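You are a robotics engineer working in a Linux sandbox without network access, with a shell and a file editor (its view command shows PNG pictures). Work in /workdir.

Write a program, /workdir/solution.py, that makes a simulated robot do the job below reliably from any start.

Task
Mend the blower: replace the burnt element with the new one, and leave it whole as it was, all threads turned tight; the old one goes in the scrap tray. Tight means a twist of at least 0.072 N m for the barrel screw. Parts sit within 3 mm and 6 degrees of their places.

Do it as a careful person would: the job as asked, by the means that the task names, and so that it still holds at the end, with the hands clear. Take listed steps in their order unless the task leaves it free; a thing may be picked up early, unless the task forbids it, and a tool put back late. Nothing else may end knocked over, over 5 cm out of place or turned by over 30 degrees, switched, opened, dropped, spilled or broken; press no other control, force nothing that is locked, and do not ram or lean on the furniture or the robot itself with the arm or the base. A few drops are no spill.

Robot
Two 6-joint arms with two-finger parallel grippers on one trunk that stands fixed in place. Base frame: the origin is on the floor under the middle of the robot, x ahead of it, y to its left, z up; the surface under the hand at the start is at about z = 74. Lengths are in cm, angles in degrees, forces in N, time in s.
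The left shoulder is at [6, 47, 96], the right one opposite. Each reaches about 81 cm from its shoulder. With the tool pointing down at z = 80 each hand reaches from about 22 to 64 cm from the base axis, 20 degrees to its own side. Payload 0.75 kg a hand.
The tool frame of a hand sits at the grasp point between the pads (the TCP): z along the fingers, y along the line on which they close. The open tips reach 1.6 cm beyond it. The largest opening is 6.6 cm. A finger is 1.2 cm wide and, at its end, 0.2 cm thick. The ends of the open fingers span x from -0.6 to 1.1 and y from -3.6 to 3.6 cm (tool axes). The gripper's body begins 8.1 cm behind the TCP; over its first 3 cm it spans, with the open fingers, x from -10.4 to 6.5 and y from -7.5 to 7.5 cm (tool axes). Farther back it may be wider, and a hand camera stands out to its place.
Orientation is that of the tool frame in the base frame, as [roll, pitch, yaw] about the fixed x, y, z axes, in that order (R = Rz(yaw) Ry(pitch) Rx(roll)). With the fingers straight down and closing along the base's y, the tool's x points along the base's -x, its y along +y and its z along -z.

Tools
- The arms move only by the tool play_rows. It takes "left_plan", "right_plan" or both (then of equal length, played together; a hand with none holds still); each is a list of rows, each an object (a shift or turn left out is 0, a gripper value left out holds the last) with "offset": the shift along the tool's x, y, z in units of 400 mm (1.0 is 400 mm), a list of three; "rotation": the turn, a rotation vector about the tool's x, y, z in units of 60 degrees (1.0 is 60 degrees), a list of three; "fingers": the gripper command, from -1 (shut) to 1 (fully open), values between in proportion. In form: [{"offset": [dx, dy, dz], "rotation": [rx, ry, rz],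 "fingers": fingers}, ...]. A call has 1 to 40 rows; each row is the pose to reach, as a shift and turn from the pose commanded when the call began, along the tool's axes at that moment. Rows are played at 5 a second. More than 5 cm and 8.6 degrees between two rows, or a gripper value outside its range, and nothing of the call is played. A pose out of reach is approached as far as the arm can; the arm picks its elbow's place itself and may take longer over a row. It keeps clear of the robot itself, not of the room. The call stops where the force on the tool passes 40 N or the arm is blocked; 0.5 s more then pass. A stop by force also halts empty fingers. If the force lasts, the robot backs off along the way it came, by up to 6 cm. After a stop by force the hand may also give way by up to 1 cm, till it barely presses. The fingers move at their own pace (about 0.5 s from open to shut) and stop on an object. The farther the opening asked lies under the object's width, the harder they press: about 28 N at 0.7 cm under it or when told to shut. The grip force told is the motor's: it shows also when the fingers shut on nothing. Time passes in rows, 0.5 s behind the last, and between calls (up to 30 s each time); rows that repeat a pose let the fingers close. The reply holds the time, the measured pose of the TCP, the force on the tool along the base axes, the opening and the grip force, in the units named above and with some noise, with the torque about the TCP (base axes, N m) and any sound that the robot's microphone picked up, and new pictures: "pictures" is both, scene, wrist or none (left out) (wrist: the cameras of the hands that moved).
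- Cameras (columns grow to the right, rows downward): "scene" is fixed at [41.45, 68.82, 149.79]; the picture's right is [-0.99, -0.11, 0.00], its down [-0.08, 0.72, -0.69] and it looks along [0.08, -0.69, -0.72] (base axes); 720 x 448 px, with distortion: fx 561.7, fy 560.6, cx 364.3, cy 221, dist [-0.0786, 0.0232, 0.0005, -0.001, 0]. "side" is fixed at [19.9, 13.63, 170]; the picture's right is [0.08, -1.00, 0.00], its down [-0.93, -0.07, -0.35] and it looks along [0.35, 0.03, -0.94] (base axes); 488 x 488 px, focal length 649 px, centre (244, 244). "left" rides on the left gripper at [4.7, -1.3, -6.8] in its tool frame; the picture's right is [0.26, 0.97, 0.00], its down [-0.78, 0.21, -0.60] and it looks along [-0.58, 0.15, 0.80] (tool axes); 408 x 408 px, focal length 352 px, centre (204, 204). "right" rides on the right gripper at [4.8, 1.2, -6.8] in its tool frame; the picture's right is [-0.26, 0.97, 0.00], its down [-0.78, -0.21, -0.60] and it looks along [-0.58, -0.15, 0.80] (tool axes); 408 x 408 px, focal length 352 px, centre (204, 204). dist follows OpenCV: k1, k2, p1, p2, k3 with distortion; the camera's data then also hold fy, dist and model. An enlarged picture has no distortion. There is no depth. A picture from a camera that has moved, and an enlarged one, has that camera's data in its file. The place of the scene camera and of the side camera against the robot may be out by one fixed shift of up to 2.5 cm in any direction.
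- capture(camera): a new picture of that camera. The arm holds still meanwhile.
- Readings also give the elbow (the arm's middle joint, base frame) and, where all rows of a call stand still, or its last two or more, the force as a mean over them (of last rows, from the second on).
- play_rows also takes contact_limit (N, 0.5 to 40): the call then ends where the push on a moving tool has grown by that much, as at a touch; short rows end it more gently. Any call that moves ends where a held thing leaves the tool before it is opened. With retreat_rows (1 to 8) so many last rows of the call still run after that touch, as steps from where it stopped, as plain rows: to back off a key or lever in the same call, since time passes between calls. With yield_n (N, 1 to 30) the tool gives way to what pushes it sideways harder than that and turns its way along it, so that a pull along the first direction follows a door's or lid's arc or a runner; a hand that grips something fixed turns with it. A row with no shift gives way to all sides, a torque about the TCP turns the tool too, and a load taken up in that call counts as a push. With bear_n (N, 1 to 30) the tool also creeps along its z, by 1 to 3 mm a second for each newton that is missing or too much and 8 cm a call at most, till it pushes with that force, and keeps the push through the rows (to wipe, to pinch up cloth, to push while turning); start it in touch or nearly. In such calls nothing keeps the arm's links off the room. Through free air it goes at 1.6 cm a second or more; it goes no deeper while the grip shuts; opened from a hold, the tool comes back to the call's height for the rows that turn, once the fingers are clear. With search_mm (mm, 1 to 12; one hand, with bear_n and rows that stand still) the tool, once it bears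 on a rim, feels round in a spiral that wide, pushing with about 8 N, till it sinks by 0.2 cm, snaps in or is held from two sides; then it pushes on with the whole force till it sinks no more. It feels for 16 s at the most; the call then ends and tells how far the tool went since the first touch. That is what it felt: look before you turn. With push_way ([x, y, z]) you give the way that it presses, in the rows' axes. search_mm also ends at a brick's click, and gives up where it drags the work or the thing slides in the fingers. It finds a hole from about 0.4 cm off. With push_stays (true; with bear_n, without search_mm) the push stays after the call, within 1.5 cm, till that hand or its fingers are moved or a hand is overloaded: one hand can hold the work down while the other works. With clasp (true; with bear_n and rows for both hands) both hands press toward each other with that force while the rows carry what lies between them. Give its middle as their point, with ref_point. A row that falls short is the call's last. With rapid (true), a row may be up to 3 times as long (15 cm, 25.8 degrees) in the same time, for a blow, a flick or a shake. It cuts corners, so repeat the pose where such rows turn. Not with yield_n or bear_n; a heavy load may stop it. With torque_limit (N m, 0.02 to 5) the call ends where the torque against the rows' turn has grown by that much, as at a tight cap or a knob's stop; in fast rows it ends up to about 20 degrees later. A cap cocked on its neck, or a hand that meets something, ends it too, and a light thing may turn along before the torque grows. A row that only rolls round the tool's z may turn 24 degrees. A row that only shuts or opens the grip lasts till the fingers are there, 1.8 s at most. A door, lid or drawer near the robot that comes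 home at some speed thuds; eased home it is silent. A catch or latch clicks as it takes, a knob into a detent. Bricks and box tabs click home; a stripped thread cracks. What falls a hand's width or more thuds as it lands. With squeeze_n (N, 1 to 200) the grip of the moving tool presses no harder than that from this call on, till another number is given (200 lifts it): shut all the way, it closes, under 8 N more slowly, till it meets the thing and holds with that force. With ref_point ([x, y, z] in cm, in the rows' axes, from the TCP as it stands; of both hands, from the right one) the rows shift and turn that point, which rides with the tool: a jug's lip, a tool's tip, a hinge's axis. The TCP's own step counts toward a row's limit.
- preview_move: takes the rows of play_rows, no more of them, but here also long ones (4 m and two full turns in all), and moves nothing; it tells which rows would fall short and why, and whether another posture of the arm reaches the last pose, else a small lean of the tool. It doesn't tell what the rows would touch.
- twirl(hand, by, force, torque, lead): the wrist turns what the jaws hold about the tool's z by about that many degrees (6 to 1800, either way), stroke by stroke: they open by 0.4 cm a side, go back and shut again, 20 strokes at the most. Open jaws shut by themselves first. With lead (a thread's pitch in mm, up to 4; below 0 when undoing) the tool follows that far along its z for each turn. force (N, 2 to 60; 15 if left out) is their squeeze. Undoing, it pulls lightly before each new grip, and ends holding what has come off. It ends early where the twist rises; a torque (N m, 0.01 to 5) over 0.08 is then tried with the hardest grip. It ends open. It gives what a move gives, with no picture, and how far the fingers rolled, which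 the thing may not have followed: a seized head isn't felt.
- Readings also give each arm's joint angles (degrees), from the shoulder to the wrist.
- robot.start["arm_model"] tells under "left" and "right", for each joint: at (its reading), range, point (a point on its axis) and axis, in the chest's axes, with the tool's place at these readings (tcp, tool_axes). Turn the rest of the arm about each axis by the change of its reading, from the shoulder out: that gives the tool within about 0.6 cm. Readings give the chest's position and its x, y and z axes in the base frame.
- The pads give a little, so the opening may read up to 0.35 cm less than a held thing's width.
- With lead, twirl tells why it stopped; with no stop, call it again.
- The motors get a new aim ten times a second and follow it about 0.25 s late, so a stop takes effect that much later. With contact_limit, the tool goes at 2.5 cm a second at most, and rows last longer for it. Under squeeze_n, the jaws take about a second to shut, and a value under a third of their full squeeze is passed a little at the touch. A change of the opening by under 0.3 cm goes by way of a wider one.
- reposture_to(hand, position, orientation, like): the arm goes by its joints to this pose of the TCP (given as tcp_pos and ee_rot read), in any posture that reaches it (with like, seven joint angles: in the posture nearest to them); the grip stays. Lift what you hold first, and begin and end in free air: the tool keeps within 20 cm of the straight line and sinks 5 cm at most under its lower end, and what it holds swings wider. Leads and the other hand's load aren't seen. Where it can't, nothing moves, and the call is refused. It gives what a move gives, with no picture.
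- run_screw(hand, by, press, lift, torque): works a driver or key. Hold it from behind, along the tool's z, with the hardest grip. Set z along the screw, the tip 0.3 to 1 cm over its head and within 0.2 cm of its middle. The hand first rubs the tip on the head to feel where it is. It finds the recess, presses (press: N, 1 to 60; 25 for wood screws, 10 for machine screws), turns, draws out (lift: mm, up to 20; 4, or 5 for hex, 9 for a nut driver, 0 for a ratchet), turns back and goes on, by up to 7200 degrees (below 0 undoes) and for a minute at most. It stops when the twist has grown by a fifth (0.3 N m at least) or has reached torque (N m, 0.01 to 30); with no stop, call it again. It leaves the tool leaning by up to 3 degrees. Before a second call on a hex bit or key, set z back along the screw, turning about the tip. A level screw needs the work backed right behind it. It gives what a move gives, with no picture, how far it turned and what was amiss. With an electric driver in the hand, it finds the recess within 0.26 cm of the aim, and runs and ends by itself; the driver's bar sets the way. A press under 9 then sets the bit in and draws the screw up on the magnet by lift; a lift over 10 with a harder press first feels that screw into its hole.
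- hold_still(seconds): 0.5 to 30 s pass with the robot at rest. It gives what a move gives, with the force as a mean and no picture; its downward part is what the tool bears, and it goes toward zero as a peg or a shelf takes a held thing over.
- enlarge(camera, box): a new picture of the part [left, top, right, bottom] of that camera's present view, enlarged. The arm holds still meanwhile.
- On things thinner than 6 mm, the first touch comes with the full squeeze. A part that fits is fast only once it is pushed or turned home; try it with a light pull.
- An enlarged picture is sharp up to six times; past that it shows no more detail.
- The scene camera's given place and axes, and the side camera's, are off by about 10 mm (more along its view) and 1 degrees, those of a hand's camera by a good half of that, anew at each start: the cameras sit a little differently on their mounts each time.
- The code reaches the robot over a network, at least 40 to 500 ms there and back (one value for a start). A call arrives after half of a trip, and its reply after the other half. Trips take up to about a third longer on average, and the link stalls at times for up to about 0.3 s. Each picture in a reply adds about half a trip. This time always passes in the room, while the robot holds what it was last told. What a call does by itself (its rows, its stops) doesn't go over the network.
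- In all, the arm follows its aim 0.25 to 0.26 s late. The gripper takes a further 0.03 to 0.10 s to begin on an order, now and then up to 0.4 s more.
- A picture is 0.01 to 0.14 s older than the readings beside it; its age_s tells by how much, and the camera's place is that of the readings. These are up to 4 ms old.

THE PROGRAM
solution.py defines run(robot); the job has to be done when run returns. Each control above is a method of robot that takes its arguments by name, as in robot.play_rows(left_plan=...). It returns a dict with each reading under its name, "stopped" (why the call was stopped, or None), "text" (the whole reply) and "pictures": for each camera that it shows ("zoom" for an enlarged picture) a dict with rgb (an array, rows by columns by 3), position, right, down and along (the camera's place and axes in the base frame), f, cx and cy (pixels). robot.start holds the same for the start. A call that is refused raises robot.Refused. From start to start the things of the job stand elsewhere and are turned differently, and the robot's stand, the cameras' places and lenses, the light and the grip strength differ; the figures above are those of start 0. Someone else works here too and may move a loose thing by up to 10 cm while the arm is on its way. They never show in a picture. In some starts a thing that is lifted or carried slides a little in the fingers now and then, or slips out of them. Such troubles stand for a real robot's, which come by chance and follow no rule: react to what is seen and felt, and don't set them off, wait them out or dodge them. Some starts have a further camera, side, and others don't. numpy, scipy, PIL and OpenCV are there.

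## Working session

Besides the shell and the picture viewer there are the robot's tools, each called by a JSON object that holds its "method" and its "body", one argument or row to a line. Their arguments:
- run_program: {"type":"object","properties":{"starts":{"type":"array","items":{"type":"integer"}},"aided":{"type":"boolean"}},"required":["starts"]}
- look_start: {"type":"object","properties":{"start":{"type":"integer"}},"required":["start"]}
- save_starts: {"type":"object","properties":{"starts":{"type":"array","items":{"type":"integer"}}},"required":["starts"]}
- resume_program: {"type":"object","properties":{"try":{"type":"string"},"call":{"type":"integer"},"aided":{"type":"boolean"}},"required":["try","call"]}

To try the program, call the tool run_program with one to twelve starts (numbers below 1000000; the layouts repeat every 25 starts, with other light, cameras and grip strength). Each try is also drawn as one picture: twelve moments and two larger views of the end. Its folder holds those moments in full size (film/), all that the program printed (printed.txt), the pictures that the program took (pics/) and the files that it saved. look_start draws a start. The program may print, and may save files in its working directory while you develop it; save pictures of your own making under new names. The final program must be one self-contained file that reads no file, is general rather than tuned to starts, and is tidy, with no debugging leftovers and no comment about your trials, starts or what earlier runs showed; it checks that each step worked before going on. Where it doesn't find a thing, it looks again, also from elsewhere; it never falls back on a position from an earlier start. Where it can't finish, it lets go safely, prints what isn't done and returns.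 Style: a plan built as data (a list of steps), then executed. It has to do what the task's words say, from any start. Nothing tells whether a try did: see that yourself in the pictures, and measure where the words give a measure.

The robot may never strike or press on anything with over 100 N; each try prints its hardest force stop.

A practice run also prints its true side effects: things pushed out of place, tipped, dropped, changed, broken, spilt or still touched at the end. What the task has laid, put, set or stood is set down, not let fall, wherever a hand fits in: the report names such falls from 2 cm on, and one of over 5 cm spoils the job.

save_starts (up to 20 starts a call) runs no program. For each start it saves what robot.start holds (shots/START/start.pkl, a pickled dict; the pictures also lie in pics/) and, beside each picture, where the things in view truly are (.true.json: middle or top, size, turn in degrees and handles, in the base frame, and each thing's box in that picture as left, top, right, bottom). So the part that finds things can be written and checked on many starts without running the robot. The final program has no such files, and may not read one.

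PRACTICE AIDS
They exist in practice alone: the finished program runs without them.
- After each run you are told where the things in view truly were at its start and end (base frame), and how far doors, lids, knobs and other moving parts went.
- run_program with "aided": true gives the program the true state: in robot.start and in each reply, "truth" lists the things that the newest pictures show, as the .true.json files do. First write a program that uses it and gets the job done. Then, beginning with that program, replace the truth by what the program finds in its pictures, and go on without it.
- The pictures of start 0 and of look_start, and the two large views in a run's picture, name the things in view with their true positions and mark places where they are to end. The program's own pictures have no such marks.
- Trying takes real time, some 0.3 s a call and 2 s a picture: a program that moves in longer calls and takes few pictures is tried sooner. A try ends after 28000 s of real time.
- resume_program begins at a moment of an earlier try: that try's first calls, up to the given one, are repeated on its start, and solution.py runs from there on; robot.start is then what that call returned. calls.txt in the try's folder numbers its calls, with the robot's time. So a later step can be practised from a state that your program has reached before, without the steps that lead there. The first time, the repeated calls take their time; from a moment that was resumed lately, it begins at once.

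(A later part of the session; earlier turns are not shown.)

View /workdir/pics/a.png

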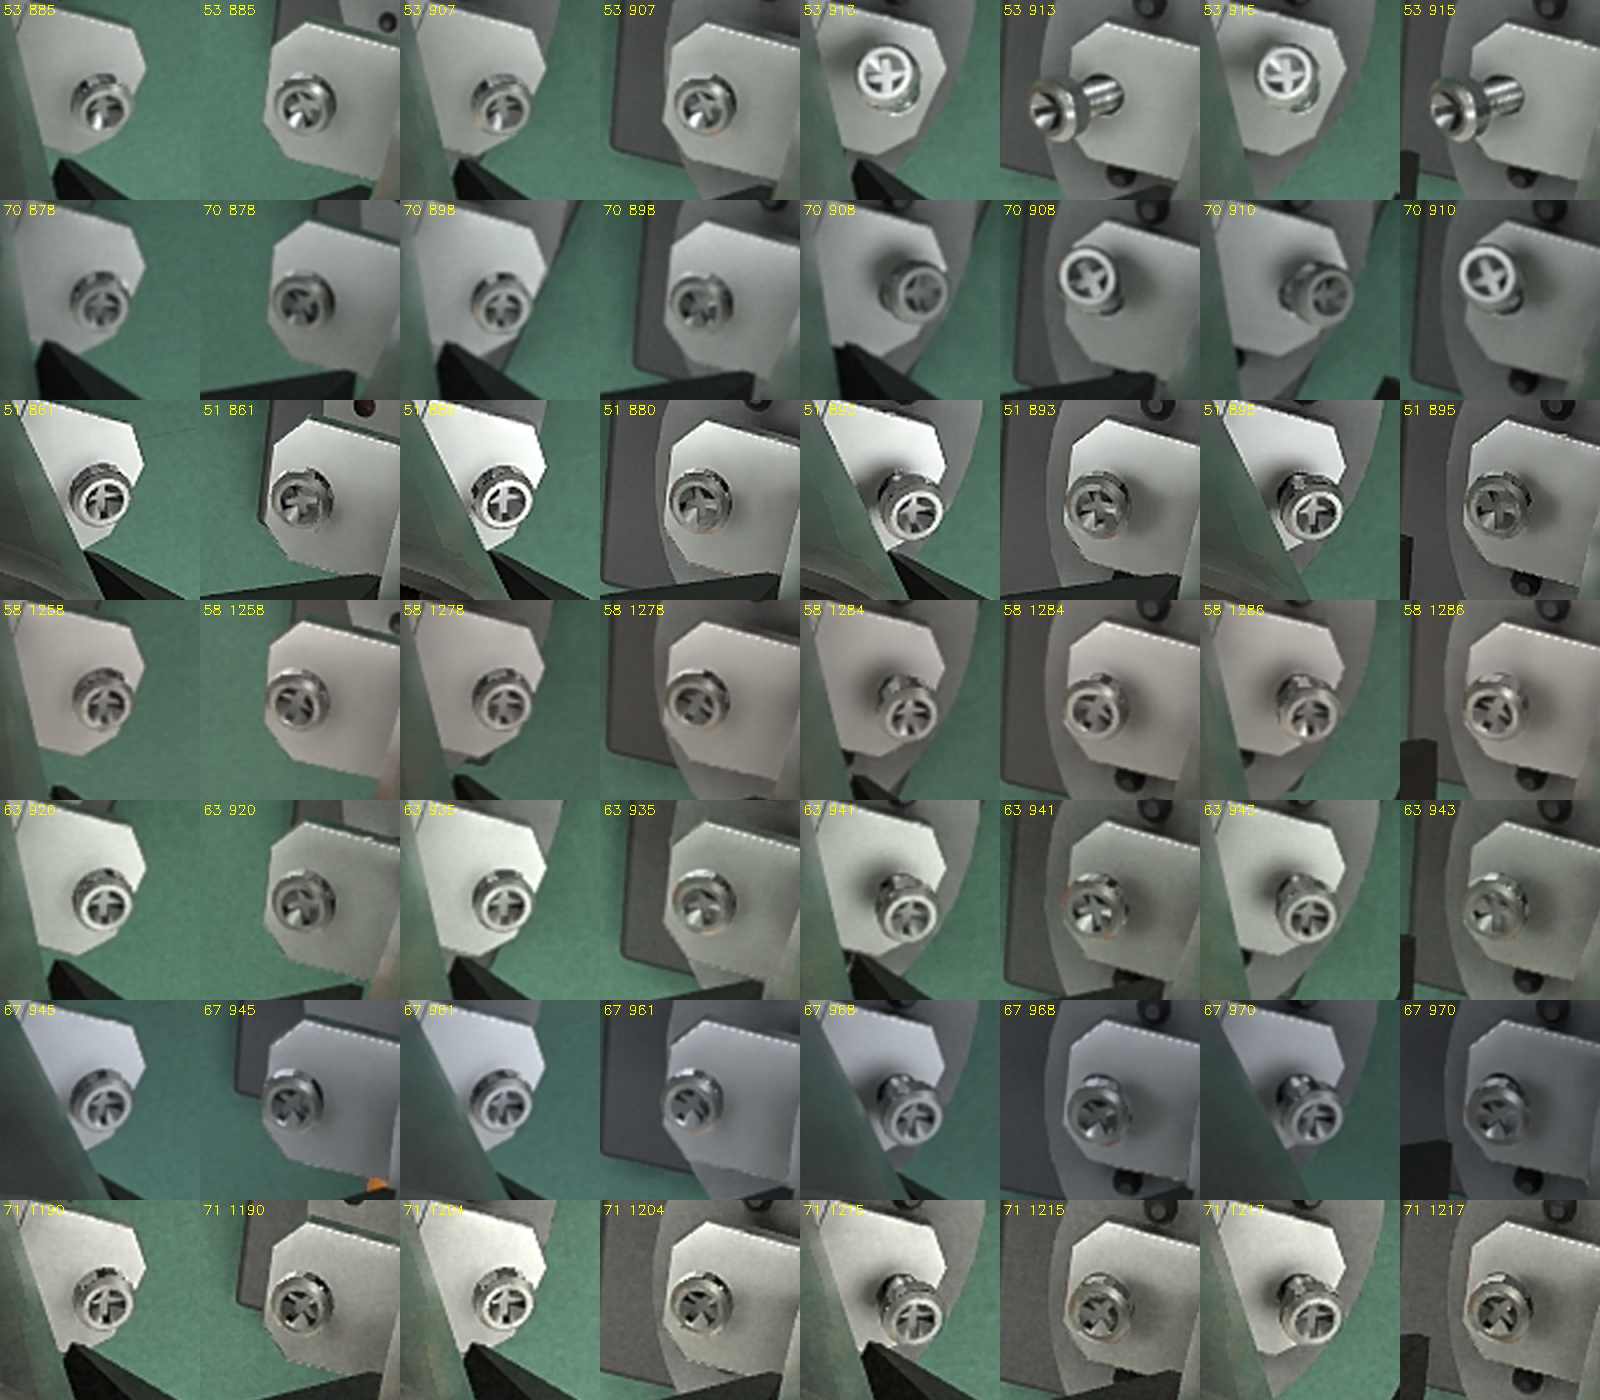

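```bash
cd /workdir && awk '/STEP 9/{f=1} /STEP 11/{exit} f' runs/069_start71/log.txt | cut -c1-175 | sed 's/fit blo.*bar[0-9]*//'
```

```text
STEP 9 undo 0 call 117 t 169.3 real 179
  > 117 pick_lying driver
   shut 138 right driver gap [2.57] h 10.90 off [-0.    0.06  0.56] axis [-1. -0. -0.]
  > 140 hand_over driver
   shut 160 left driver gap [2.24] h 12.80 off [-0.17 -0.04  0.  ] axis [-0. -0. -1.]
   sight 169 [-0.22  0.05 12.92] d [ 0.1  -0.07  0.06] roll -100 gap 2.24 fit [0.95, 0.97]
TOUCH [-0.15  0.08 -0.02] tip [-0.22  0.05 12.9 ] d [ 0.   -0.   -0.02]
   stroke 196 n 14 0 -1 False M -0.1 q7 134 pre [ 0.54 -0.47  0.62] at [ 0.53 -0.57  0.65]  [84.4, 84.4]
   sight 203 [-0.77 -0.15 12.98] d [-0.54 -0.2   0.11] roll -100 gap 2.21 fit [0.98, 1.0]
  > 203 hand_over driver
   shut 218 right driver gap [2.54] h 10.76 off [ 0.   -0.03  0.4 ] axis [-1.    0.01  0.  ]
  > 224 hand_over driver
   shut 243 left driver gap [2.24] h 12.78 off [-0.17 -0.04  0.  ] axis [-0.  0. -1.]
   at undo:258 > drive:249 > bring_bit:192 > fetch:322 > hand_over:289 > stand_by:50 > travel:44 > route:67 call 246
Setback in 'undo 0': there is no free way for the right hand
STEP - recover call 246 t 328.1 real 389
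   at recover:281 > stand_by:50 > travel:44 > route:67 call 248
STEP 9 undo 0 call 248 t 332.4 real 393
   sight 253 [-0.15  0.01 12.88] d [ 0.02 -0.03 -0.  ] roll -101 gap 2.24 fit [0.95, 0.97]
TOUCH [ 0.08 -0.04 -0.02] tip [-0.15  0.01 12.87] d [ 0.   -0.   -0.02]
   stroke 270 n 7 0 -1 False M -0.04 q7 136 pre [0.07 0.34 0.77] at [0.01 0.27 0.81]  [84.5, 84.4]
   sight 277 [-0.41  0.01 12.94] d [-0.26 -0.    0.09] roll -101 gap 2.24 fit [0.98, 0.95]
TOUCH [ 0.13 -0.19  0.13] tip [-0.41  0.01 13.07] d [-0.    0.    0.13]
   stroke 293 n 7 0 -1 False M -0.04 q7 135 pre [0.08 0.58 0.61] at [0.05 0.5  0.65]  [84.5, 84.4]
   sight 300 [ 0.05  0.03 12.98] d [ 0.46  0.02 -0.08] roll -101 gap 2.24 fit [0.92, 0.98]
TOUCH [ 0.11 -0.08  0.17] tip [ 0.05  0.03 13.14] d [-0.    0.    0.17]
   stroke 319 n 7 0 -1 False M -0.07 q7 135 pre [ 0.27 -0.38  0.92] at [ 0.25 -0.5   0.97]  [84.6, 84.4]
   sight 326 [-0.26 -0.08 13.  ] d [-0.3  -0.11 -0.13] roll -100 gap 2.21 fit [0.97, 0.98]
TOUCH [ 0.11 -0.02  0.16] tip [-0.26 -0.08 13.15] d [-0.    0.    0.15]
   stroke 344 n 7 0 -1 False M -0.04 q7 136 pre [0.25 0.28 0.68] sat [0.2  0.2  0.71] tip [-0.13 -0.04 13.14] d [0.12 0.04 0.  ] at [0.17 0.07 0.71]  [84.6
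   stroke 356 n 9 0 -1 False M 0.02 q7 135 pre [0.06 0.13 0.72] sat [-0.    0.06  0.75] tip [-0.08 -0.03 13.14] d [0.05 0.   0.  ] at [0.   0.01 0.75]  [8
   stroke 368 n 9 0 -1 False M -0.07 q7 135 pre [0.07 0.17 0.79] sat [0.04 0.1  0.82] tip [-0.   -0.01 13.14] d [ 0.08  0.02 -0.  ] at [0.03 0.02 0.82]  [8
   stroke 379 n 8 0 -1 False M -0.01 q7 135 pre [0.07 0.1  0.85] sat [0.01 0.03 0.88] tip [ 0.02 -0.01 13.14] d [ 0.02  0.01 -0.  ] at [0.01 0.01 0.88]  [
   stroke 391 n 9 0 -1 False M -0.05 q7 136 pre [0.1  0.03 0.93] sat [ 0.05 -0.03  0.96] tip [-0.    0.01 13.14] d [-0.03  0.02  0.  ] at [ 0.03 -0.    0.96] fit blo100 boa0 b
   stroke 408 n 14 0 -1 False M -0.04 q7 135 pre [0.06 0.04 0.92] sat [ 0.02 -0.04  0.95] tip [-0.03  0.01 13.14] d [-0.03  0.    0.  ] at [ 0.01 -0.01  0.95] fit blo99 boa0 b
   stroke 424 n 14 0 -1 False M -0.05 q7 135 pre [0.05 0.09 0.92] sat [0.   0.03 0.96] tip [-0.01  0.01 13.14] d [ 0.02  0.   -0.  ] at [0.   0.01 0.96]  [
STEP 10 undo 1 call 428 t 556.2 real 648
   sight 431 [-0.   -0.03 13.04] d [ 0.01 -0.05 -0.1 ] roll -101 gap 2.21 fit [0.67, 0.59, 0.98]
TOUCH [ 0.07 -0.15  0.08] tip [-0.   -0.03 13.12] d [-0.    0.    0.08]
   stroke 451 n 9 1 -1 False M -0.05 q7 134 pre [0.11 0.21 0.77] at [0.04 0.17 0.74]  [84.9, 84.4]
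   sight 459 [ 0.33  0.01 13.03] d [ 0.33  0.05 -0.08] roll -101 gap 2.21 fit [0.96, 1.0]
TOUCH [ 0.12 -0.13  0.05] tip [ 0.33  0.01 13.09] d [-0.    0.    0.05]
   stroke 478 n 9 1 -1 False M -0.02 q7 134 pre [ 0.13 -0.1   0.61] sat [ 0.04 -0.16  0.58] tip [ 0.21  0.02 13.08] d [-0.12  0.01  0.01] at [ 0.03 -0.03  0.57] fit blo97 boa0
   stroke 494 n 13 1 -1 False M 0.0 q7 135 pre [ 0.19 -0.15  1.03] at [ 0.13 -0.21  1.03]  [84.9, 84.6]
   sight 502 [-0.5  -0.03 13.01] d [-0.72 -0.05 -0.08] roll -100 gap 2.21 fit [0.99, 1.0]
  > 502 hand_over driver
   shut 519 right driver gap [2.54] h 11.07 off [0.   0.01 0.4 ] axis [-1.  0.  0.]
  > 525 hand_over driver
   shut 544 left driver gap [2.24] h 12.75 off [-0.05  0.03  0.  ] axis [-0. -0. -1.]
   at undo:258 > drive:249 > bring_bit:192 > fetch:322 > hand_over:289 > stand_by:50 > travel:44 > route:67 call 547
Setback in 'undo 1': there is no free way for the right hand
STEP - recover call 547 t 709.1 real 845
   at recover:281 > stand_by:50 > travel:44 > route:67 call 549
STEP 10 undo 1 call 549 t 713.6 real 851
   sight 554 [-0.07 -0.02 12.84] d [ 0.03 -0.01  0.02] roll -100 gap 2.24 fit [0.95, 0.95]
TOUCH [-0.07  0.09 -0.05] tip [-0.07 -0.02 12.79] d [ 0.   -0.   -0.05]
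   stroke 576 n 9 1 -1 False M -0.05 q7 133 pre [ 0.92 -0.41  0.33] at [ 0.91 -0.52  0.3 ]  [84.9, 84.6]
   sight 583 [-0.05 -0.1  12.93] d [ 0.01 -0.08  0.14] roll -102 gap 2.24 fit [0.49, 0.51, 0.94, 1.0]
TOUCH [ 0.11 -0.13  0.14] tip [-0.06 -0.1  13.07] d [-0.    0.    0.14]
   stroke 603 n 8 1 -1 False M -0.03 q7 133 pre [-0.13 -0.01  0.71] sat [-0.2  -0.03  0.71] tip [-0.07 -0.13 13.07] d [-0.02 -0.04 -0.  ] at [-0.15 -0.01  0.71] fit blo95 boa0
   stroke 615 n 10 1 -1 False M -0.04 q7 135 pre [0.26 0.37 0.77] at [0.2  0.36 0.77]  [84.9, 84.7]
   sight 623 [ 0.29  0.02 12.99] d [ 0.36  0.15 -0.08] roll -101 gap 2.24 fit [0.94, 1.0]
TOUCH [ 0.02 -0.14  0.01] tip [ 0.28  0.02 12.99] d [-0.    0.    0.01]
   stroke 642 n 8 1 -1 False M -0.01 q7 134 pre [ 0.07 -0.12  1.25] at [ 0.05 -0.17  1.24]  [84.9, 84.8]
   sight 650 [-0.3  -0.04 12.98] d [-0.59 -0.06 -0.01] roll -100 gap 2.21 fit [0.98, 0.98]
TOUCH [0.19 0.11 0.09] tip [-0.3  -0.04 13.07] d [-0.    0.    0.09]
   stroke 670 n 8 1 -1 False M -0.01 q7 134 pre [0.66 0.45 0.43] at [0.63 0.42 0.41]  [84.9, 84.8]
   sight 676 [-0.19 -0.1  12.93] d [ 0.11 -0.06 -0.15] roll -100 gap 2.21 fit [0.95, 0.97]
TOUCH [ 0.03 -0.11  0.15] tip [-0.19 -0.1  13.07] d [-0.    0.    0.14]
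   stroke 701 n 8 1 -1 False M -0.03 q7 134 pre [0.8  0.49 0.41] at [0.79 0.48 0.43]  [84.9, 84.8]
   sight 707 [-0.08 -0.03 12.96] d [ 0.11  0.07 -0.12] roll -101 gap 2.21 fit [0.54, 0.53, 0.53, 0.16, 0.13, 0.04, 0.04, 0.86, 1.0]
TOUCH [ 0.11 -0.06  0.11] tip [-0.09 -0.03 13.06] d [-0.    0.    0.11]
   stroke 724 n 6 1 -1 False M -0.05 q7 134 pre [0.15 0.26 0.95] sat [0.12 0.22 0.95] tip [ 0.08 -0.01 13.06] d [ 0.16  0.02 -0.  ] at [0.1  0.05 0.95]  [8
   stroke 736 n 9 1 -1 False M -0.01 q7 135 pre [0.1  0.02 0.99] sat [ 0.06 -0.01  0.99] tip [ 0.07  0.01 13.06] d [-0.01  0.02  0.  ] at [ 0.04 -0.    0.99] fit blo97 boa0 ba
   stroke 747 n 8 1 -1 False M 0.04 q7 135 pre [-0.73 -0.75  0.5 ] at [-0.74 -0.77  0.49]  [84.9, 84.9]
   sight 755 [-0.49 -0.08 12.99] d [-0.56 -0.09 -0.07] roll -100 gap 2.21 fit [0.99, 0.96]
  > 755 hand_over driver
   shut 774 right driver gap [2.54] h 10.78 off [ 0.   -0.02  0.36] axis [-1.  0.  0.]
  > 780 hand_over driver
   shut 796 left driver gap [2.27] h 12.76 off [-0.02  0.05 -0.  ] axis [ 0.   -0.01 -1.  ]
   at undo:258 > drive:249 > bring_bit:192 > fetch:322 > hand_over:289 > stand_by:50 > travel:44 > route:67 call 799
Setback in 'undo 1': there is no free way for the right hand
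STEP - recover call 799 t 1026.8 real 1271
   at recover:281 > stand_by:50 > travel:44 > route:67 call 801
STEP 10 undo 1 call 801 t 1031.3 real 1278
   sight 806 [-0.15  0.06 12.82] d [ 0.03 -0.03  0.01] roll -100 gap 2.27 fit [0.9, 0.98]
TOUCH [ 0.07 -0.07 -0.09] tip [-0.15  0.06 12.74] d [ 0.   -0.   -0.08]
   stroke 826 n 8 1 -1 False M -0.02 q7 133 pre [0.39 0.6  0.54] at [0.32 0.63 0.55]  [84.9, 84.9]
   sight 832 [-0.17  0.03 12.82] d [-0.02 -0.02  0.09] roll -100 gap 2.24 fit [0.94, 0.98]
TOUCH [ 0.1  -0.11  0.  ] tip [-0.17  0.03 12.82] d [-0.  0.  0.]
      ! call 850 stopped in row 5 (left hand): the torque grew by the amount asked; the commanded pose is n
      ! call 851 stopped in row 5 (left hand): the torque grew by the amount asked; the commanded pose is n
   stroke 851 n 9 1 -1 True M -0.08 q7 -65 pre [ 0.05 -0.29  0.98] sat [ 0.03 -0.22  0.99] tip [-0.01  0.01 12.82] d [ 0.16 -0.02 -0.  ] at [ 0.05 -0.06  1.  ] fit blo99 boa0 
```

```bash
cd /workdir && awk '/STEP 9/{f=1} /STEP 11/{exit} f' runs/069_start58/log.txt | cut -c1-175 | sed 's/fit blo.*bar[0-9]*//'; for s in 51 58 63 67 71; do echo == $s; awk '/STEP 18/{f=1} /STEP 20/{exit} f' runs/069_start$s/log.txt | grep -v "sat \[\|^TOUCH\|torque grew" | cut -c1-175 | sed 's/fit blo.*bar[0-9]*//'; done
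```

```text
STEP 9 undo 0 call 109 t 170.8 real 181
  > 109 pick_lying driver
   shut 136 right driver gap [2.55] h 10.94 off [ 0.   -0.03  0.63] axis [-1.  0.  0.]
  > 138 hand_over driver
   shut 165 left driver gap [2.24] h 13.05 off [ 0.15 -0.19 -0.  ] axis [-0.  0. -1.]
   sight 174 [ 0.13  0.08 13.1 ] d [ 0.02 -0.05 -0.  ] roll -100 gap 2.24 fit [0.95, 0.95]
TOUCH [0.01 0.09 0.04] tip [ 0.13  0.08 13.14] d [-0.    0.    0.04]
   stroke 199 n 11 0 -1 False M -0.01 q7 137 pre [-0.06 -0.2   0.9 ] at [-0.17 -0.38  0.95]  [84.4]
   sight 206 [ 0.23  0.   13.18] d [ 0.09 -0.08  0.08] roll -100 gap 2.2 fit [0.79, 0.98]
TOUCH [-0.03 -0.05  0.04] tip [ 0.23  0.   13.22] d [-0.    0.    0.04]
   stroke 230 n 10 0 -1 False M 0.0 q7 137 pre [0.15 0.01 0.66] sat [ 0.04 -0.14  0.69] tip [ 0.13  0.01 13.21] d [-0.11  0.01  0.  ] at [ 0.03 -0.03  0.69] 
   stroke 244 n 12 0 -1 False M 0.01 q7 135 pre [0.16 0.17 0.52] at [0.03 0.   0.53]  [84.4]
   sight 250 [ 0.18  0.02 13.22] d [0.04 0.01 0.02] roll -99 gap 2.2 fit [0.65, 0.15, 0.97]
TOUCH [ 0.19 -0.07 -0.  ] tip [ 0.18  0.02 13.21] d [ 0. -0. -0.]
   stroke 273 n 8 0 -1 False M -0.02 q7 136 pre [-0.23 -0.41  0.6 ] at [-0.34 -0.53  0.65]  [84.5]
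   sight 280 [ 0.16  0.02 13.21] d [-0.03  0.    0.02] roll -99 gap 2.2 fit [0.63, 0.27, 0.98]
TOUCH [ 0.13 -0.04  0.01] tip [ 0.16  0.02 13.21] d [-0.    0.    0.01]
   stroke 306 n 10 0 -1 False M 0.0 q7 136 pre [0.15 0.04 0.7 ] sat [ 0.03 -0.1   0.74] tip [ 0.08  0.02 13.2 ] d [-0.08  0.01  0.  ] at [ 0.02 -0.02  0.73] 
   stroke 319 n 11 0 -1 False M -0.02 q7 135 pre [0.15 0.03 0.77] sat [ 0.04 -0.07  0.8 ] tip [ 0.03  0.04 13.2 ] d [-0.05  0.01  0.  ] at [ 0.02 -0.01  0.8 ] fit blo98 boa0 b
   stroke 335 n 14 0 -1 False M -0.01 q7 135 pre [0.14 0.21 0.61] at [0.   0.08 0.64]  [84.6]
   sight 341 [-0.48 -0.05 13.08] d [-0.52 -0.08 -0.12] roll -100 gap 2.2 fit [0.99, 0.97]
  > 341 hand_over driver
   shut 364 right driver gap [2.55] h 10.97 off [0.   0.03 0.37] axis [-1.  0.  0.]
  > 369 hand_over driver
   shut 384 left driver gap [2.2] h 13.03 off [-0.04 -0.04 -0.  ] axis [ 0.01  0.   -1.  ]
   sight 393 [-0.07 -0.03 13.1 ] d [ 0.06 -0.02  0.02] roll -99 gap 2.2 fit [0.94, 0.97]
TOUCH [ 0.13 -0.1  -0.01] tip [-0.07 -0.03 13.08] d [ 0.   -0.   -0.01]
   stroke 416 n 9 0 -1 False M -0.01 q7 136 pre [0.14 0.09 0.74] sat [ 0.06 -0.02  0.76] tip [-0.08 -0.02 13.07] d [-0.02  0.01  0.  ] at [ 0.05 -0.    0.76] fit blo98 boa0 ba
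   stroke 426 n 8 0 -1 False M 0.01 q7 135 pre [0.09 0.04 1.09] at [-0.02 -0.1   1.11]  [84.6]
   sight 432 [-0.07 -0.02 13.09] d [0.01 0.   0.03] roll -99 gap 2.2 fit [0.95, 0.97]
TOUCH [ 0.31 -0.16 -0.03] tip [-0.07 -0.02 13.06] d [ 0.   -0.   -0.03]
   stroke 457 n 9 0 -1 False M -0.02 q7 136 pre [0.16 0.1  0.87] sat [ 0.09 -0.05  0.9 ] tip [-0.11 -0.01 13.05] d [-0.04  0.02  0.  ] at [ 0.07 -0.01  0.89] fit blo97 boa0 ba
   stroke 468 n 9 0 -1 False M -0.01 q7 135 pre [0.14 0.11 0.75] at [ 0.03 -0.02  0.76]  [84.7]
   sight 474 [-0.05 -0.02 13.19] d [ 0.06 -0.01  0.14] roll -99 gap 2.2 fit [0.57, 0.56, 0.97]
TOUCH [-0.09  0.14  0.04] tip [-0.05 -0.02 13.23] d [-0.    0.    0.04]
   stroke 507 n 8 0 -1 False M 0.01 q7 136 pre [-0.   -0.31  1.16] at [-0.11 -0.43  1.2 ]  [84.7]
   sight 514 [-0.06 -0.01 13.21] d [-0.01  0.    0.  ] roll -99 gap 2.2 fit [0.56, 0.57, 0.98]
TOUCH [ 0.01 -0.02 -0.02] tip [-0.06 -0.01 13.2 ] d [ 0.   -0.   -0.02]
   stroke 541 n 10 0 -1 False M 0.03 q7 136 pre [0.27 0.24 1.01] sat [0.21 0.13 1.03] tip [ 0.04  0.02 13.18] d [0.09 0.04 0.  ] at [0.16 0.03 1.03]  [84.
   stroke 553 n 10 0 -1 False M -0.01 q7 135 pre [0.11 0.   0.82] at [ 0.   -0.14  0.82]  [84.7]
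   sight 559 [-0.06 -0.02 13.2 ] d [-0.11 -0.04  0.02] roll -99 gap 2.2 fit [0.57, 0.24, 0.98]
TOUCH [ 0.05  0.01 -0.01] tip [-0.06 -0.02 13.19] d [ 0.   -0.   -0.01]
   stroke 589 n 15 0 -1 False M 0.0 q7 136 pre [0.14 0.13 0.93] sat [ 0.06 -0.    0.95] tip [-0.07 -0.   13.17] d [-0.    0.01  0.  ] at [0.05 0.   0.95]  
   stroke 609 n 17 0 -1 False M 0.0 q7 135 pre [0.18 0.11 0.89] sat [ 0.05 -0.    0.92] tip [-0.07  0.01 13.17] d [-0.    0.01  0.  ] at [ 0.04 -0.    0.92] 
   stroke 624 n 12 0 -1 False M 0.02 q7 135 pre [0.12 0.07 0.97] sat [ 0.01 -0.05  0.99] tip [-0.11  0.01 13.17] d [-0.04  0.   -0.  ] at [ 0.01 -0.01  0.99] fit blo97 boa0 ba
   stroke 642 n 15 0 -1 False M -0.02 q7 135 pre [0.14 0.09 0.99] sat [ 0.02 -0.05  1.01] tip [-0.14  0.02 13.16] d [-0.04  0.   -0.  ] at [ 0.01 -0.01  1.01] fit blo97 boa0 b
STEP 10 undo 1 call 646 t 875.6 real 1027
   sight 649 [-0.1  -0.02 13.22] d [ 0.04 -0.04  0.05] roll -99 gap 2.2 fit [0.56, 0.56, 0.97]
TOUCH [ 0.13 -0.06 -0.01] tip [-0.1  -0.02 13.2 ] d [ 0.   -0.   -0.01]
   stroke 676 n 13 1 -1 False M -0.03 q7 134 pre [0.13 0.05 0.53] sat [ 0.03 -0.05  0.53] tip [-0.13 -0.01 13.19] d [-0.03  0.01 -0.  ] at [ 0.03 -0.01  0.52] fit blo92 boa0 b
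   stroke 686 n 8 1 -1 False M 0.03 q7 135 pre [0.19 0.15 0.54] sat [0.06 0.07 0.54] tip [-0.07  0.   13.18] d [ 0.06  0.01 -0.  ] at [0.04 0.01 0.54]  [84
   stroke 697 n 9 1 -1 False M -0.03 q7 135 pre [0.16 0.11 0.63] sat [0.03 0.01 0.64] tip [-0.06  0.01 13.18] d [ 0.01  0.01 -0.  ] at [0.02 0.   0.64]  [
   stroke 710 n 11 1 -1 False M -0.02 q7 135 pre [0.16 0.05 0.68] sat [ 0.01 -0.01  0.67] tip [-0.07  0.02 13.18] d [-0.01  0.   -0.  ] at [ 0.   -0.    0.67] fit blo91 boa0 b
   stroke 720 n 7 1 -1 False M -0.02 q7 135 pre [0.13 0.14 0.75] sat [0.03 0.01 0.75] tip [-0.05  0.03 13.18] d [ 0.01  0.01 -0.  ] at [0.02 0.   0.75]  [
   stroke 739 n 16 1 -1 False M -0.03 q7 135 pre [-0.06 -0.09  0.25] at [-0.16 -0.16  0.27]  [84.9, 84.7]
   sight 747 [ 0.63  0.08 13.07] d [ 0.68  0.05 -0.11] roll -99 gap 2.2 fit [0.97, 0.97]
  > 747 hand_over driver
   shut 763 right driver gap [2.55] h 11.04 off [-0.    0.04  0.41] axis [-1.  0. -0.]
  > 769 hand_over driver
   shut 786 left driver gap [2.24] h 12.87 off [-0.17 -0.01 -0.  ] axis [ 0.  0. -1.]
   sight 795 [-0.17  0.03 12.92] d [ 0.03  0.01 -0.  ] roll -99 gap 2.24 fit [0.93, 0.97]
TOUCH [ 0.1   0.04 -0.08] tip [-0.17  0.03 12.84] d [ 0.   -0.   -0.08]
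   stroke 822 n 14 1 -1 False M 0.0 q7 134 pre [0.14 0.07 0.81] sat [ 0.03 -0.07  0.81] tip [-0.22  0.04 12.83] d [-0.05  0.01 -0.  ] at [ 0.03 -0.02  0.81] 
   stroke 838 n 13 1 -1 False M 0.0 q7 135 pre [0.15 0.07 0.86] sat [ 0.08 -0.05  0.85] tip [-0.25  0.06 12.83] d [-0.03  0.02 -0.  ] at [ 0.06 -0.01  0.85] 
   stroke 853 n 13 1 -1 False M -0.03 q7 135 pre [0.16 0.07 0.94] sat [ 0.05 -0.01  0.96] tip [-0.25  0.08 12.83] d [-0.01  0.02 -0.  ] at [ 0.04 -0.    0.95] fit blo90 boa0 b
   stroke 871 n 15 1 -1 False M -0.06 q7 135 pre [0.17 0.05 1.05] sat [-0.03  0.05  0.99] tip [-0.22  0.07 12.83] d [ 0.04 -0.01  0.  ] at [-0.02  0.01  1.  ] fit blo90 boa0 b
   stroke 889 n 15 1 -1 False M 0.0 q7 135 pre [0.13 0.09 0.98] sat [0.01 0.03 1.  ] tip [-0.19  0.07 12.83] d [ 0.03  0.   -0.  ] at [0.   0.01 1.  ]  [84
== 51
STEP 18 tighten 0 call 895 t 1006.5 real 1206
  > 895 pick_lying driver
   shut 912 right driver gap [2.64] h 10.91 off [-0.    0.05  0.72] axis [-1. -0. -0.]
  > 914 hand_over driver
   shut 933 left driver gap [2.24] h 12.89 off [-0.01 -0.01  0.  ] axis [-0. -0. -1.]
   sight 941 [ 0.03 -0.02 12.97] d [ 0.16 -0.04  0.05] roll -100 gap 2.24 fit [0.89, 0.96]
   stroke 1052 n 13 0 1 False M 0.01 q7 -135 pre [0.28 0.22 0.59] at [0.29 0.28 0.56]  [84.5, 84.9]
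   sight 1059 [-0.45  0.09 12.96] d [-0.41  0.16  0.02] roll -98 gap 2.24 fit [0.93, 0.98]
   stroke 1078 n 9 0 1 False M 0.03 q7 -135 pre [ 0.04 -0.8   0.39] at [ 0.11 -0.75  0.35]  [84.5, 84.9]
   sight 1085 [-0.53  0.03 12.94] d [-0.08 -0.06  0.03] roll -98 gap 2.24 fit [0.91, 0.99]
  > 1085 hand_over driver
   shut 1107 right driver gap [2.56] h 10.90 off [0.   0.02 0.38] axis [-1.  0.  0.]
  > 1112 hand_over driver
   shut 1132 left driver gap [2.24] h 12.91 off [ 0.13 -0.07  0.  ] axis [ 0.01  0.01 -1.  ]
   sight 1143 [ 0.13 -0.11 12.84] d [ 0.15 -0.06 -0.05] roll -99 gap 2.24 fit [0.9, 1.0]
   stroke 1179 n 10 0 1 False M 0.0 q7 -135 pre [-0.17 -0.09  0.59] at [-0.14 -0.02  0.59]  [84.4, 84.9]
   sight 1186 [ 0.11 -0.07 12.87] d [0.18 0.   0.01] roll -99 gap 2.24 fit [0.85, 0.99]
STEP 19 tighten 1 call 1228 t 1385.2 real 1589
   sight 1231 [ 0.09 -0.07 12.88] d [-0.   -0.02  0.05] roll -99 gap 2.24 fit [0.86, 0.98]
   stroke 1290 n 12 1 1 False M -0.01 q7 -135 pre [0.   0.11 1.02] at [0.05 0.2  1.04]  [84.4, 84.6]
   sight 1299 [ 0.1  -0.13 12.87] d [ 0.11 -0.05  0.  ] roll -99 gap 2.24 fit [0.9, 0.93]
== 58
STEP 18 tighten 0 call 1286 t 1706.7 real 1902
  > 1286 pick_lying driver
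   shut 1306 right driver gap [2.58] h 10.86 off [0.   0.03 0.69] axis [-1.   -0.01  0.01]
  > 1308 hand_over driver
   shut 1334 left driver gap [2.24] h 12.86 off [-0.15  0.02  0.  ] axis [-0. -0. -1.]
   sight 1342 [ 0.04 -0.02 12.93] d [ 0.03 -0.01 -0.01] roll -98 gap 2.24 fit [0.92, 0.98]
   stroke 1442 n 13 0 1 False M 0.02 q7 -135 pre [0.16 0.   1.06] at [0.2  0.06 1.01]  [84.6]
   sight 1449 [ 0.04 -0.12 12.91] d [ 0.05 -0.07  0.07] roll -98 gap 2.24 fit [0.92, 0.98]
STEP 19 tighten 1 call 1521 t 2024.9 real 2211
   sight 1524 [ 0.03 -0.03 12.93] d [0.02 0.02 0.08] roll -99 gap 2.24 fit [0.93, 0.95]
   stroke 1548 n 10 1 1 False M 0.03 q7 -136 pre [ 0.36 -0.11  1.11] at [ 0.44 -0.05  1.08]  [84.4, 84.8]
   sight 1556 [-0.33 -0.02 13.19] d [-0.36  0.01  0.06] roll -100 gap 2.2 fit [0.55, 0.53, 0.95]
   stroke 1628 n 12 1 1 False M 0.02 q7 -136 pre [-0.58 -0.89  0.33] at [-0.51 -0.82  0.34]  [84.4, 84.7]
   sight 1636 [-0.14 -0.06 13.22] d [ 0.09 -0.02  0.08] roll -99 gap 2.2 fit [0.61, 0.58, 0.98]
== 63
STEP 18 tighten 0 call 943 t 1295.9 real 1456
  > 943 pick_lying driver
   shut 962 right driver gap [2.62] h 10.95 off [0.   0.   0.68] axis [-1. -0.  0.]
  > 964 hand_over driver
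   shut 982 left driver gap [2.23] h 12.80 off [-0.15  0.04 -0.  ] axis [ 0.  0. -1.]
   sight 990 [-0.23 -0.05 12.9 ] d [ 0.13 -0.01  0.08] roll -100 gap 2.23 fit [0.92, 0.97]
STEP 19 tighten 1 call 1138 t 1571.2 real 1723
   sight 1141 [-0.14  0.04 12.93] d [ 0.03 -0.02  0.06] roll -99 gap 2.23 fit [0.93, 0.97]
   stroke 1192 n 14 1 1 False M 0.03 q7 -135 pre [-0.51 -0.71  0.39] at [-0.48 -0.66  0.41]  [84.4, 84.8]
   sight 1200 [-0.26  0.01 12.95] d [ 0.   -0.02  0.04] roll -99 gap 2.23 fit [0.92, 0.98]
   stroke 1234 n 17 1 1 False M -0.01 q7 -136 pre [-0.37 -0.74  0.35] at [-0.34 -0.67  0.37]  [84.4, 84.8]
   sight 1242 [-0.42  0.01 12.96] d [-0.16  0.    0.04] roll -99 gap 2.23 fit [0.94, 0.97]
   stroke 1271 n 12 1 1 False M -0.03 q7 -136 pre [-0.4  -0.15  0.95] at [-0.37 -0.06  0.98]  [84.4, 84.8]
   sight 1280 [-0.07  0.03 12.95] d [0.35 0.02 0.05] roll -100 gap 2.23 fit [0.94, 0.97]
   stroke 1327 n 16 1 1 False M -0.04 q7 -136 pre [-0.02 -0.84  0.59] at [ 0.   -0.78  0.61]  [84.4, 84.7]
   sight 1335 [-0.08  0.   12.96] d [-0.04 -0.03  0.06] roll -99 gap 2.23 fit [0.93, 1.0]
== 67
STEP 18 tighten 0 call 970 t 1091.6 real 1365
  > 970 pick_lying driver
   shut 981 right driver gap [2.6] h 10.92 off [-0.   -0.02  0.64] axis [-1.  0. -0.]
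  > 983 hand_over driver
   shut 1001 left driver gap [2.23] h 13.11 off [-0.01 -0.03 -0.  ] axis [ 0.01  0.01 -1.  ]
   sight 1010 [ 0.01  0.07 13.12] d [ 0.04 -0.02  0.03] roll -78 gap 2.23 fit [0.92, 1.0]
STEP 19 tighten 1 call 1170 t 1319.0 real 1603
   sight 1173 [ 0.03  0.03 13.29] d [ 0.02 -0.06  0.24] roll -79 gap 2.23 fit [0.93, 0.98]
== 71
STEP 18 tighten 0 call 1217 t 1534.6 real 1769
  > 1217 pick_lying driver
   shut 1239 right driver gap [2.59] h 10.84 off [0.   0.03 0.63] axis [-1.  0.  0.]
  > 1241 hand_over driver
   shut 1264 left driver gap [2.24] h 12.80 off [0.   0.04 0.  ] axis [-0.  0. -1.]
   sight 1273 [-0.13  0.01 12.88] d [ 0.08 -0.04  0.03] roll -80 gap 2.24 fit [0.9, 1.0]
STEP 19 tighten 1 call 1386 t 1750.9 real 2007
   sight 1389 [-0.06  0.01 12.96] d [-0.02 -0.    0.05] roll -80 gap 2.24 fit [0.74, 0.64, 1.0]
   stroke 1424 n 15 1 1 False M -0.01 q7 -135 pre [ 0.01 -0.05  1.11] at [0.01 0.01 1.13]  [84.4, 84.8]
   sight 1433 [ 0.36 -0.06 12.9 ] d [ 0.21 -0.05 -0.13] roll -79 gap 2.24 fit [0.86, 1.0]
```

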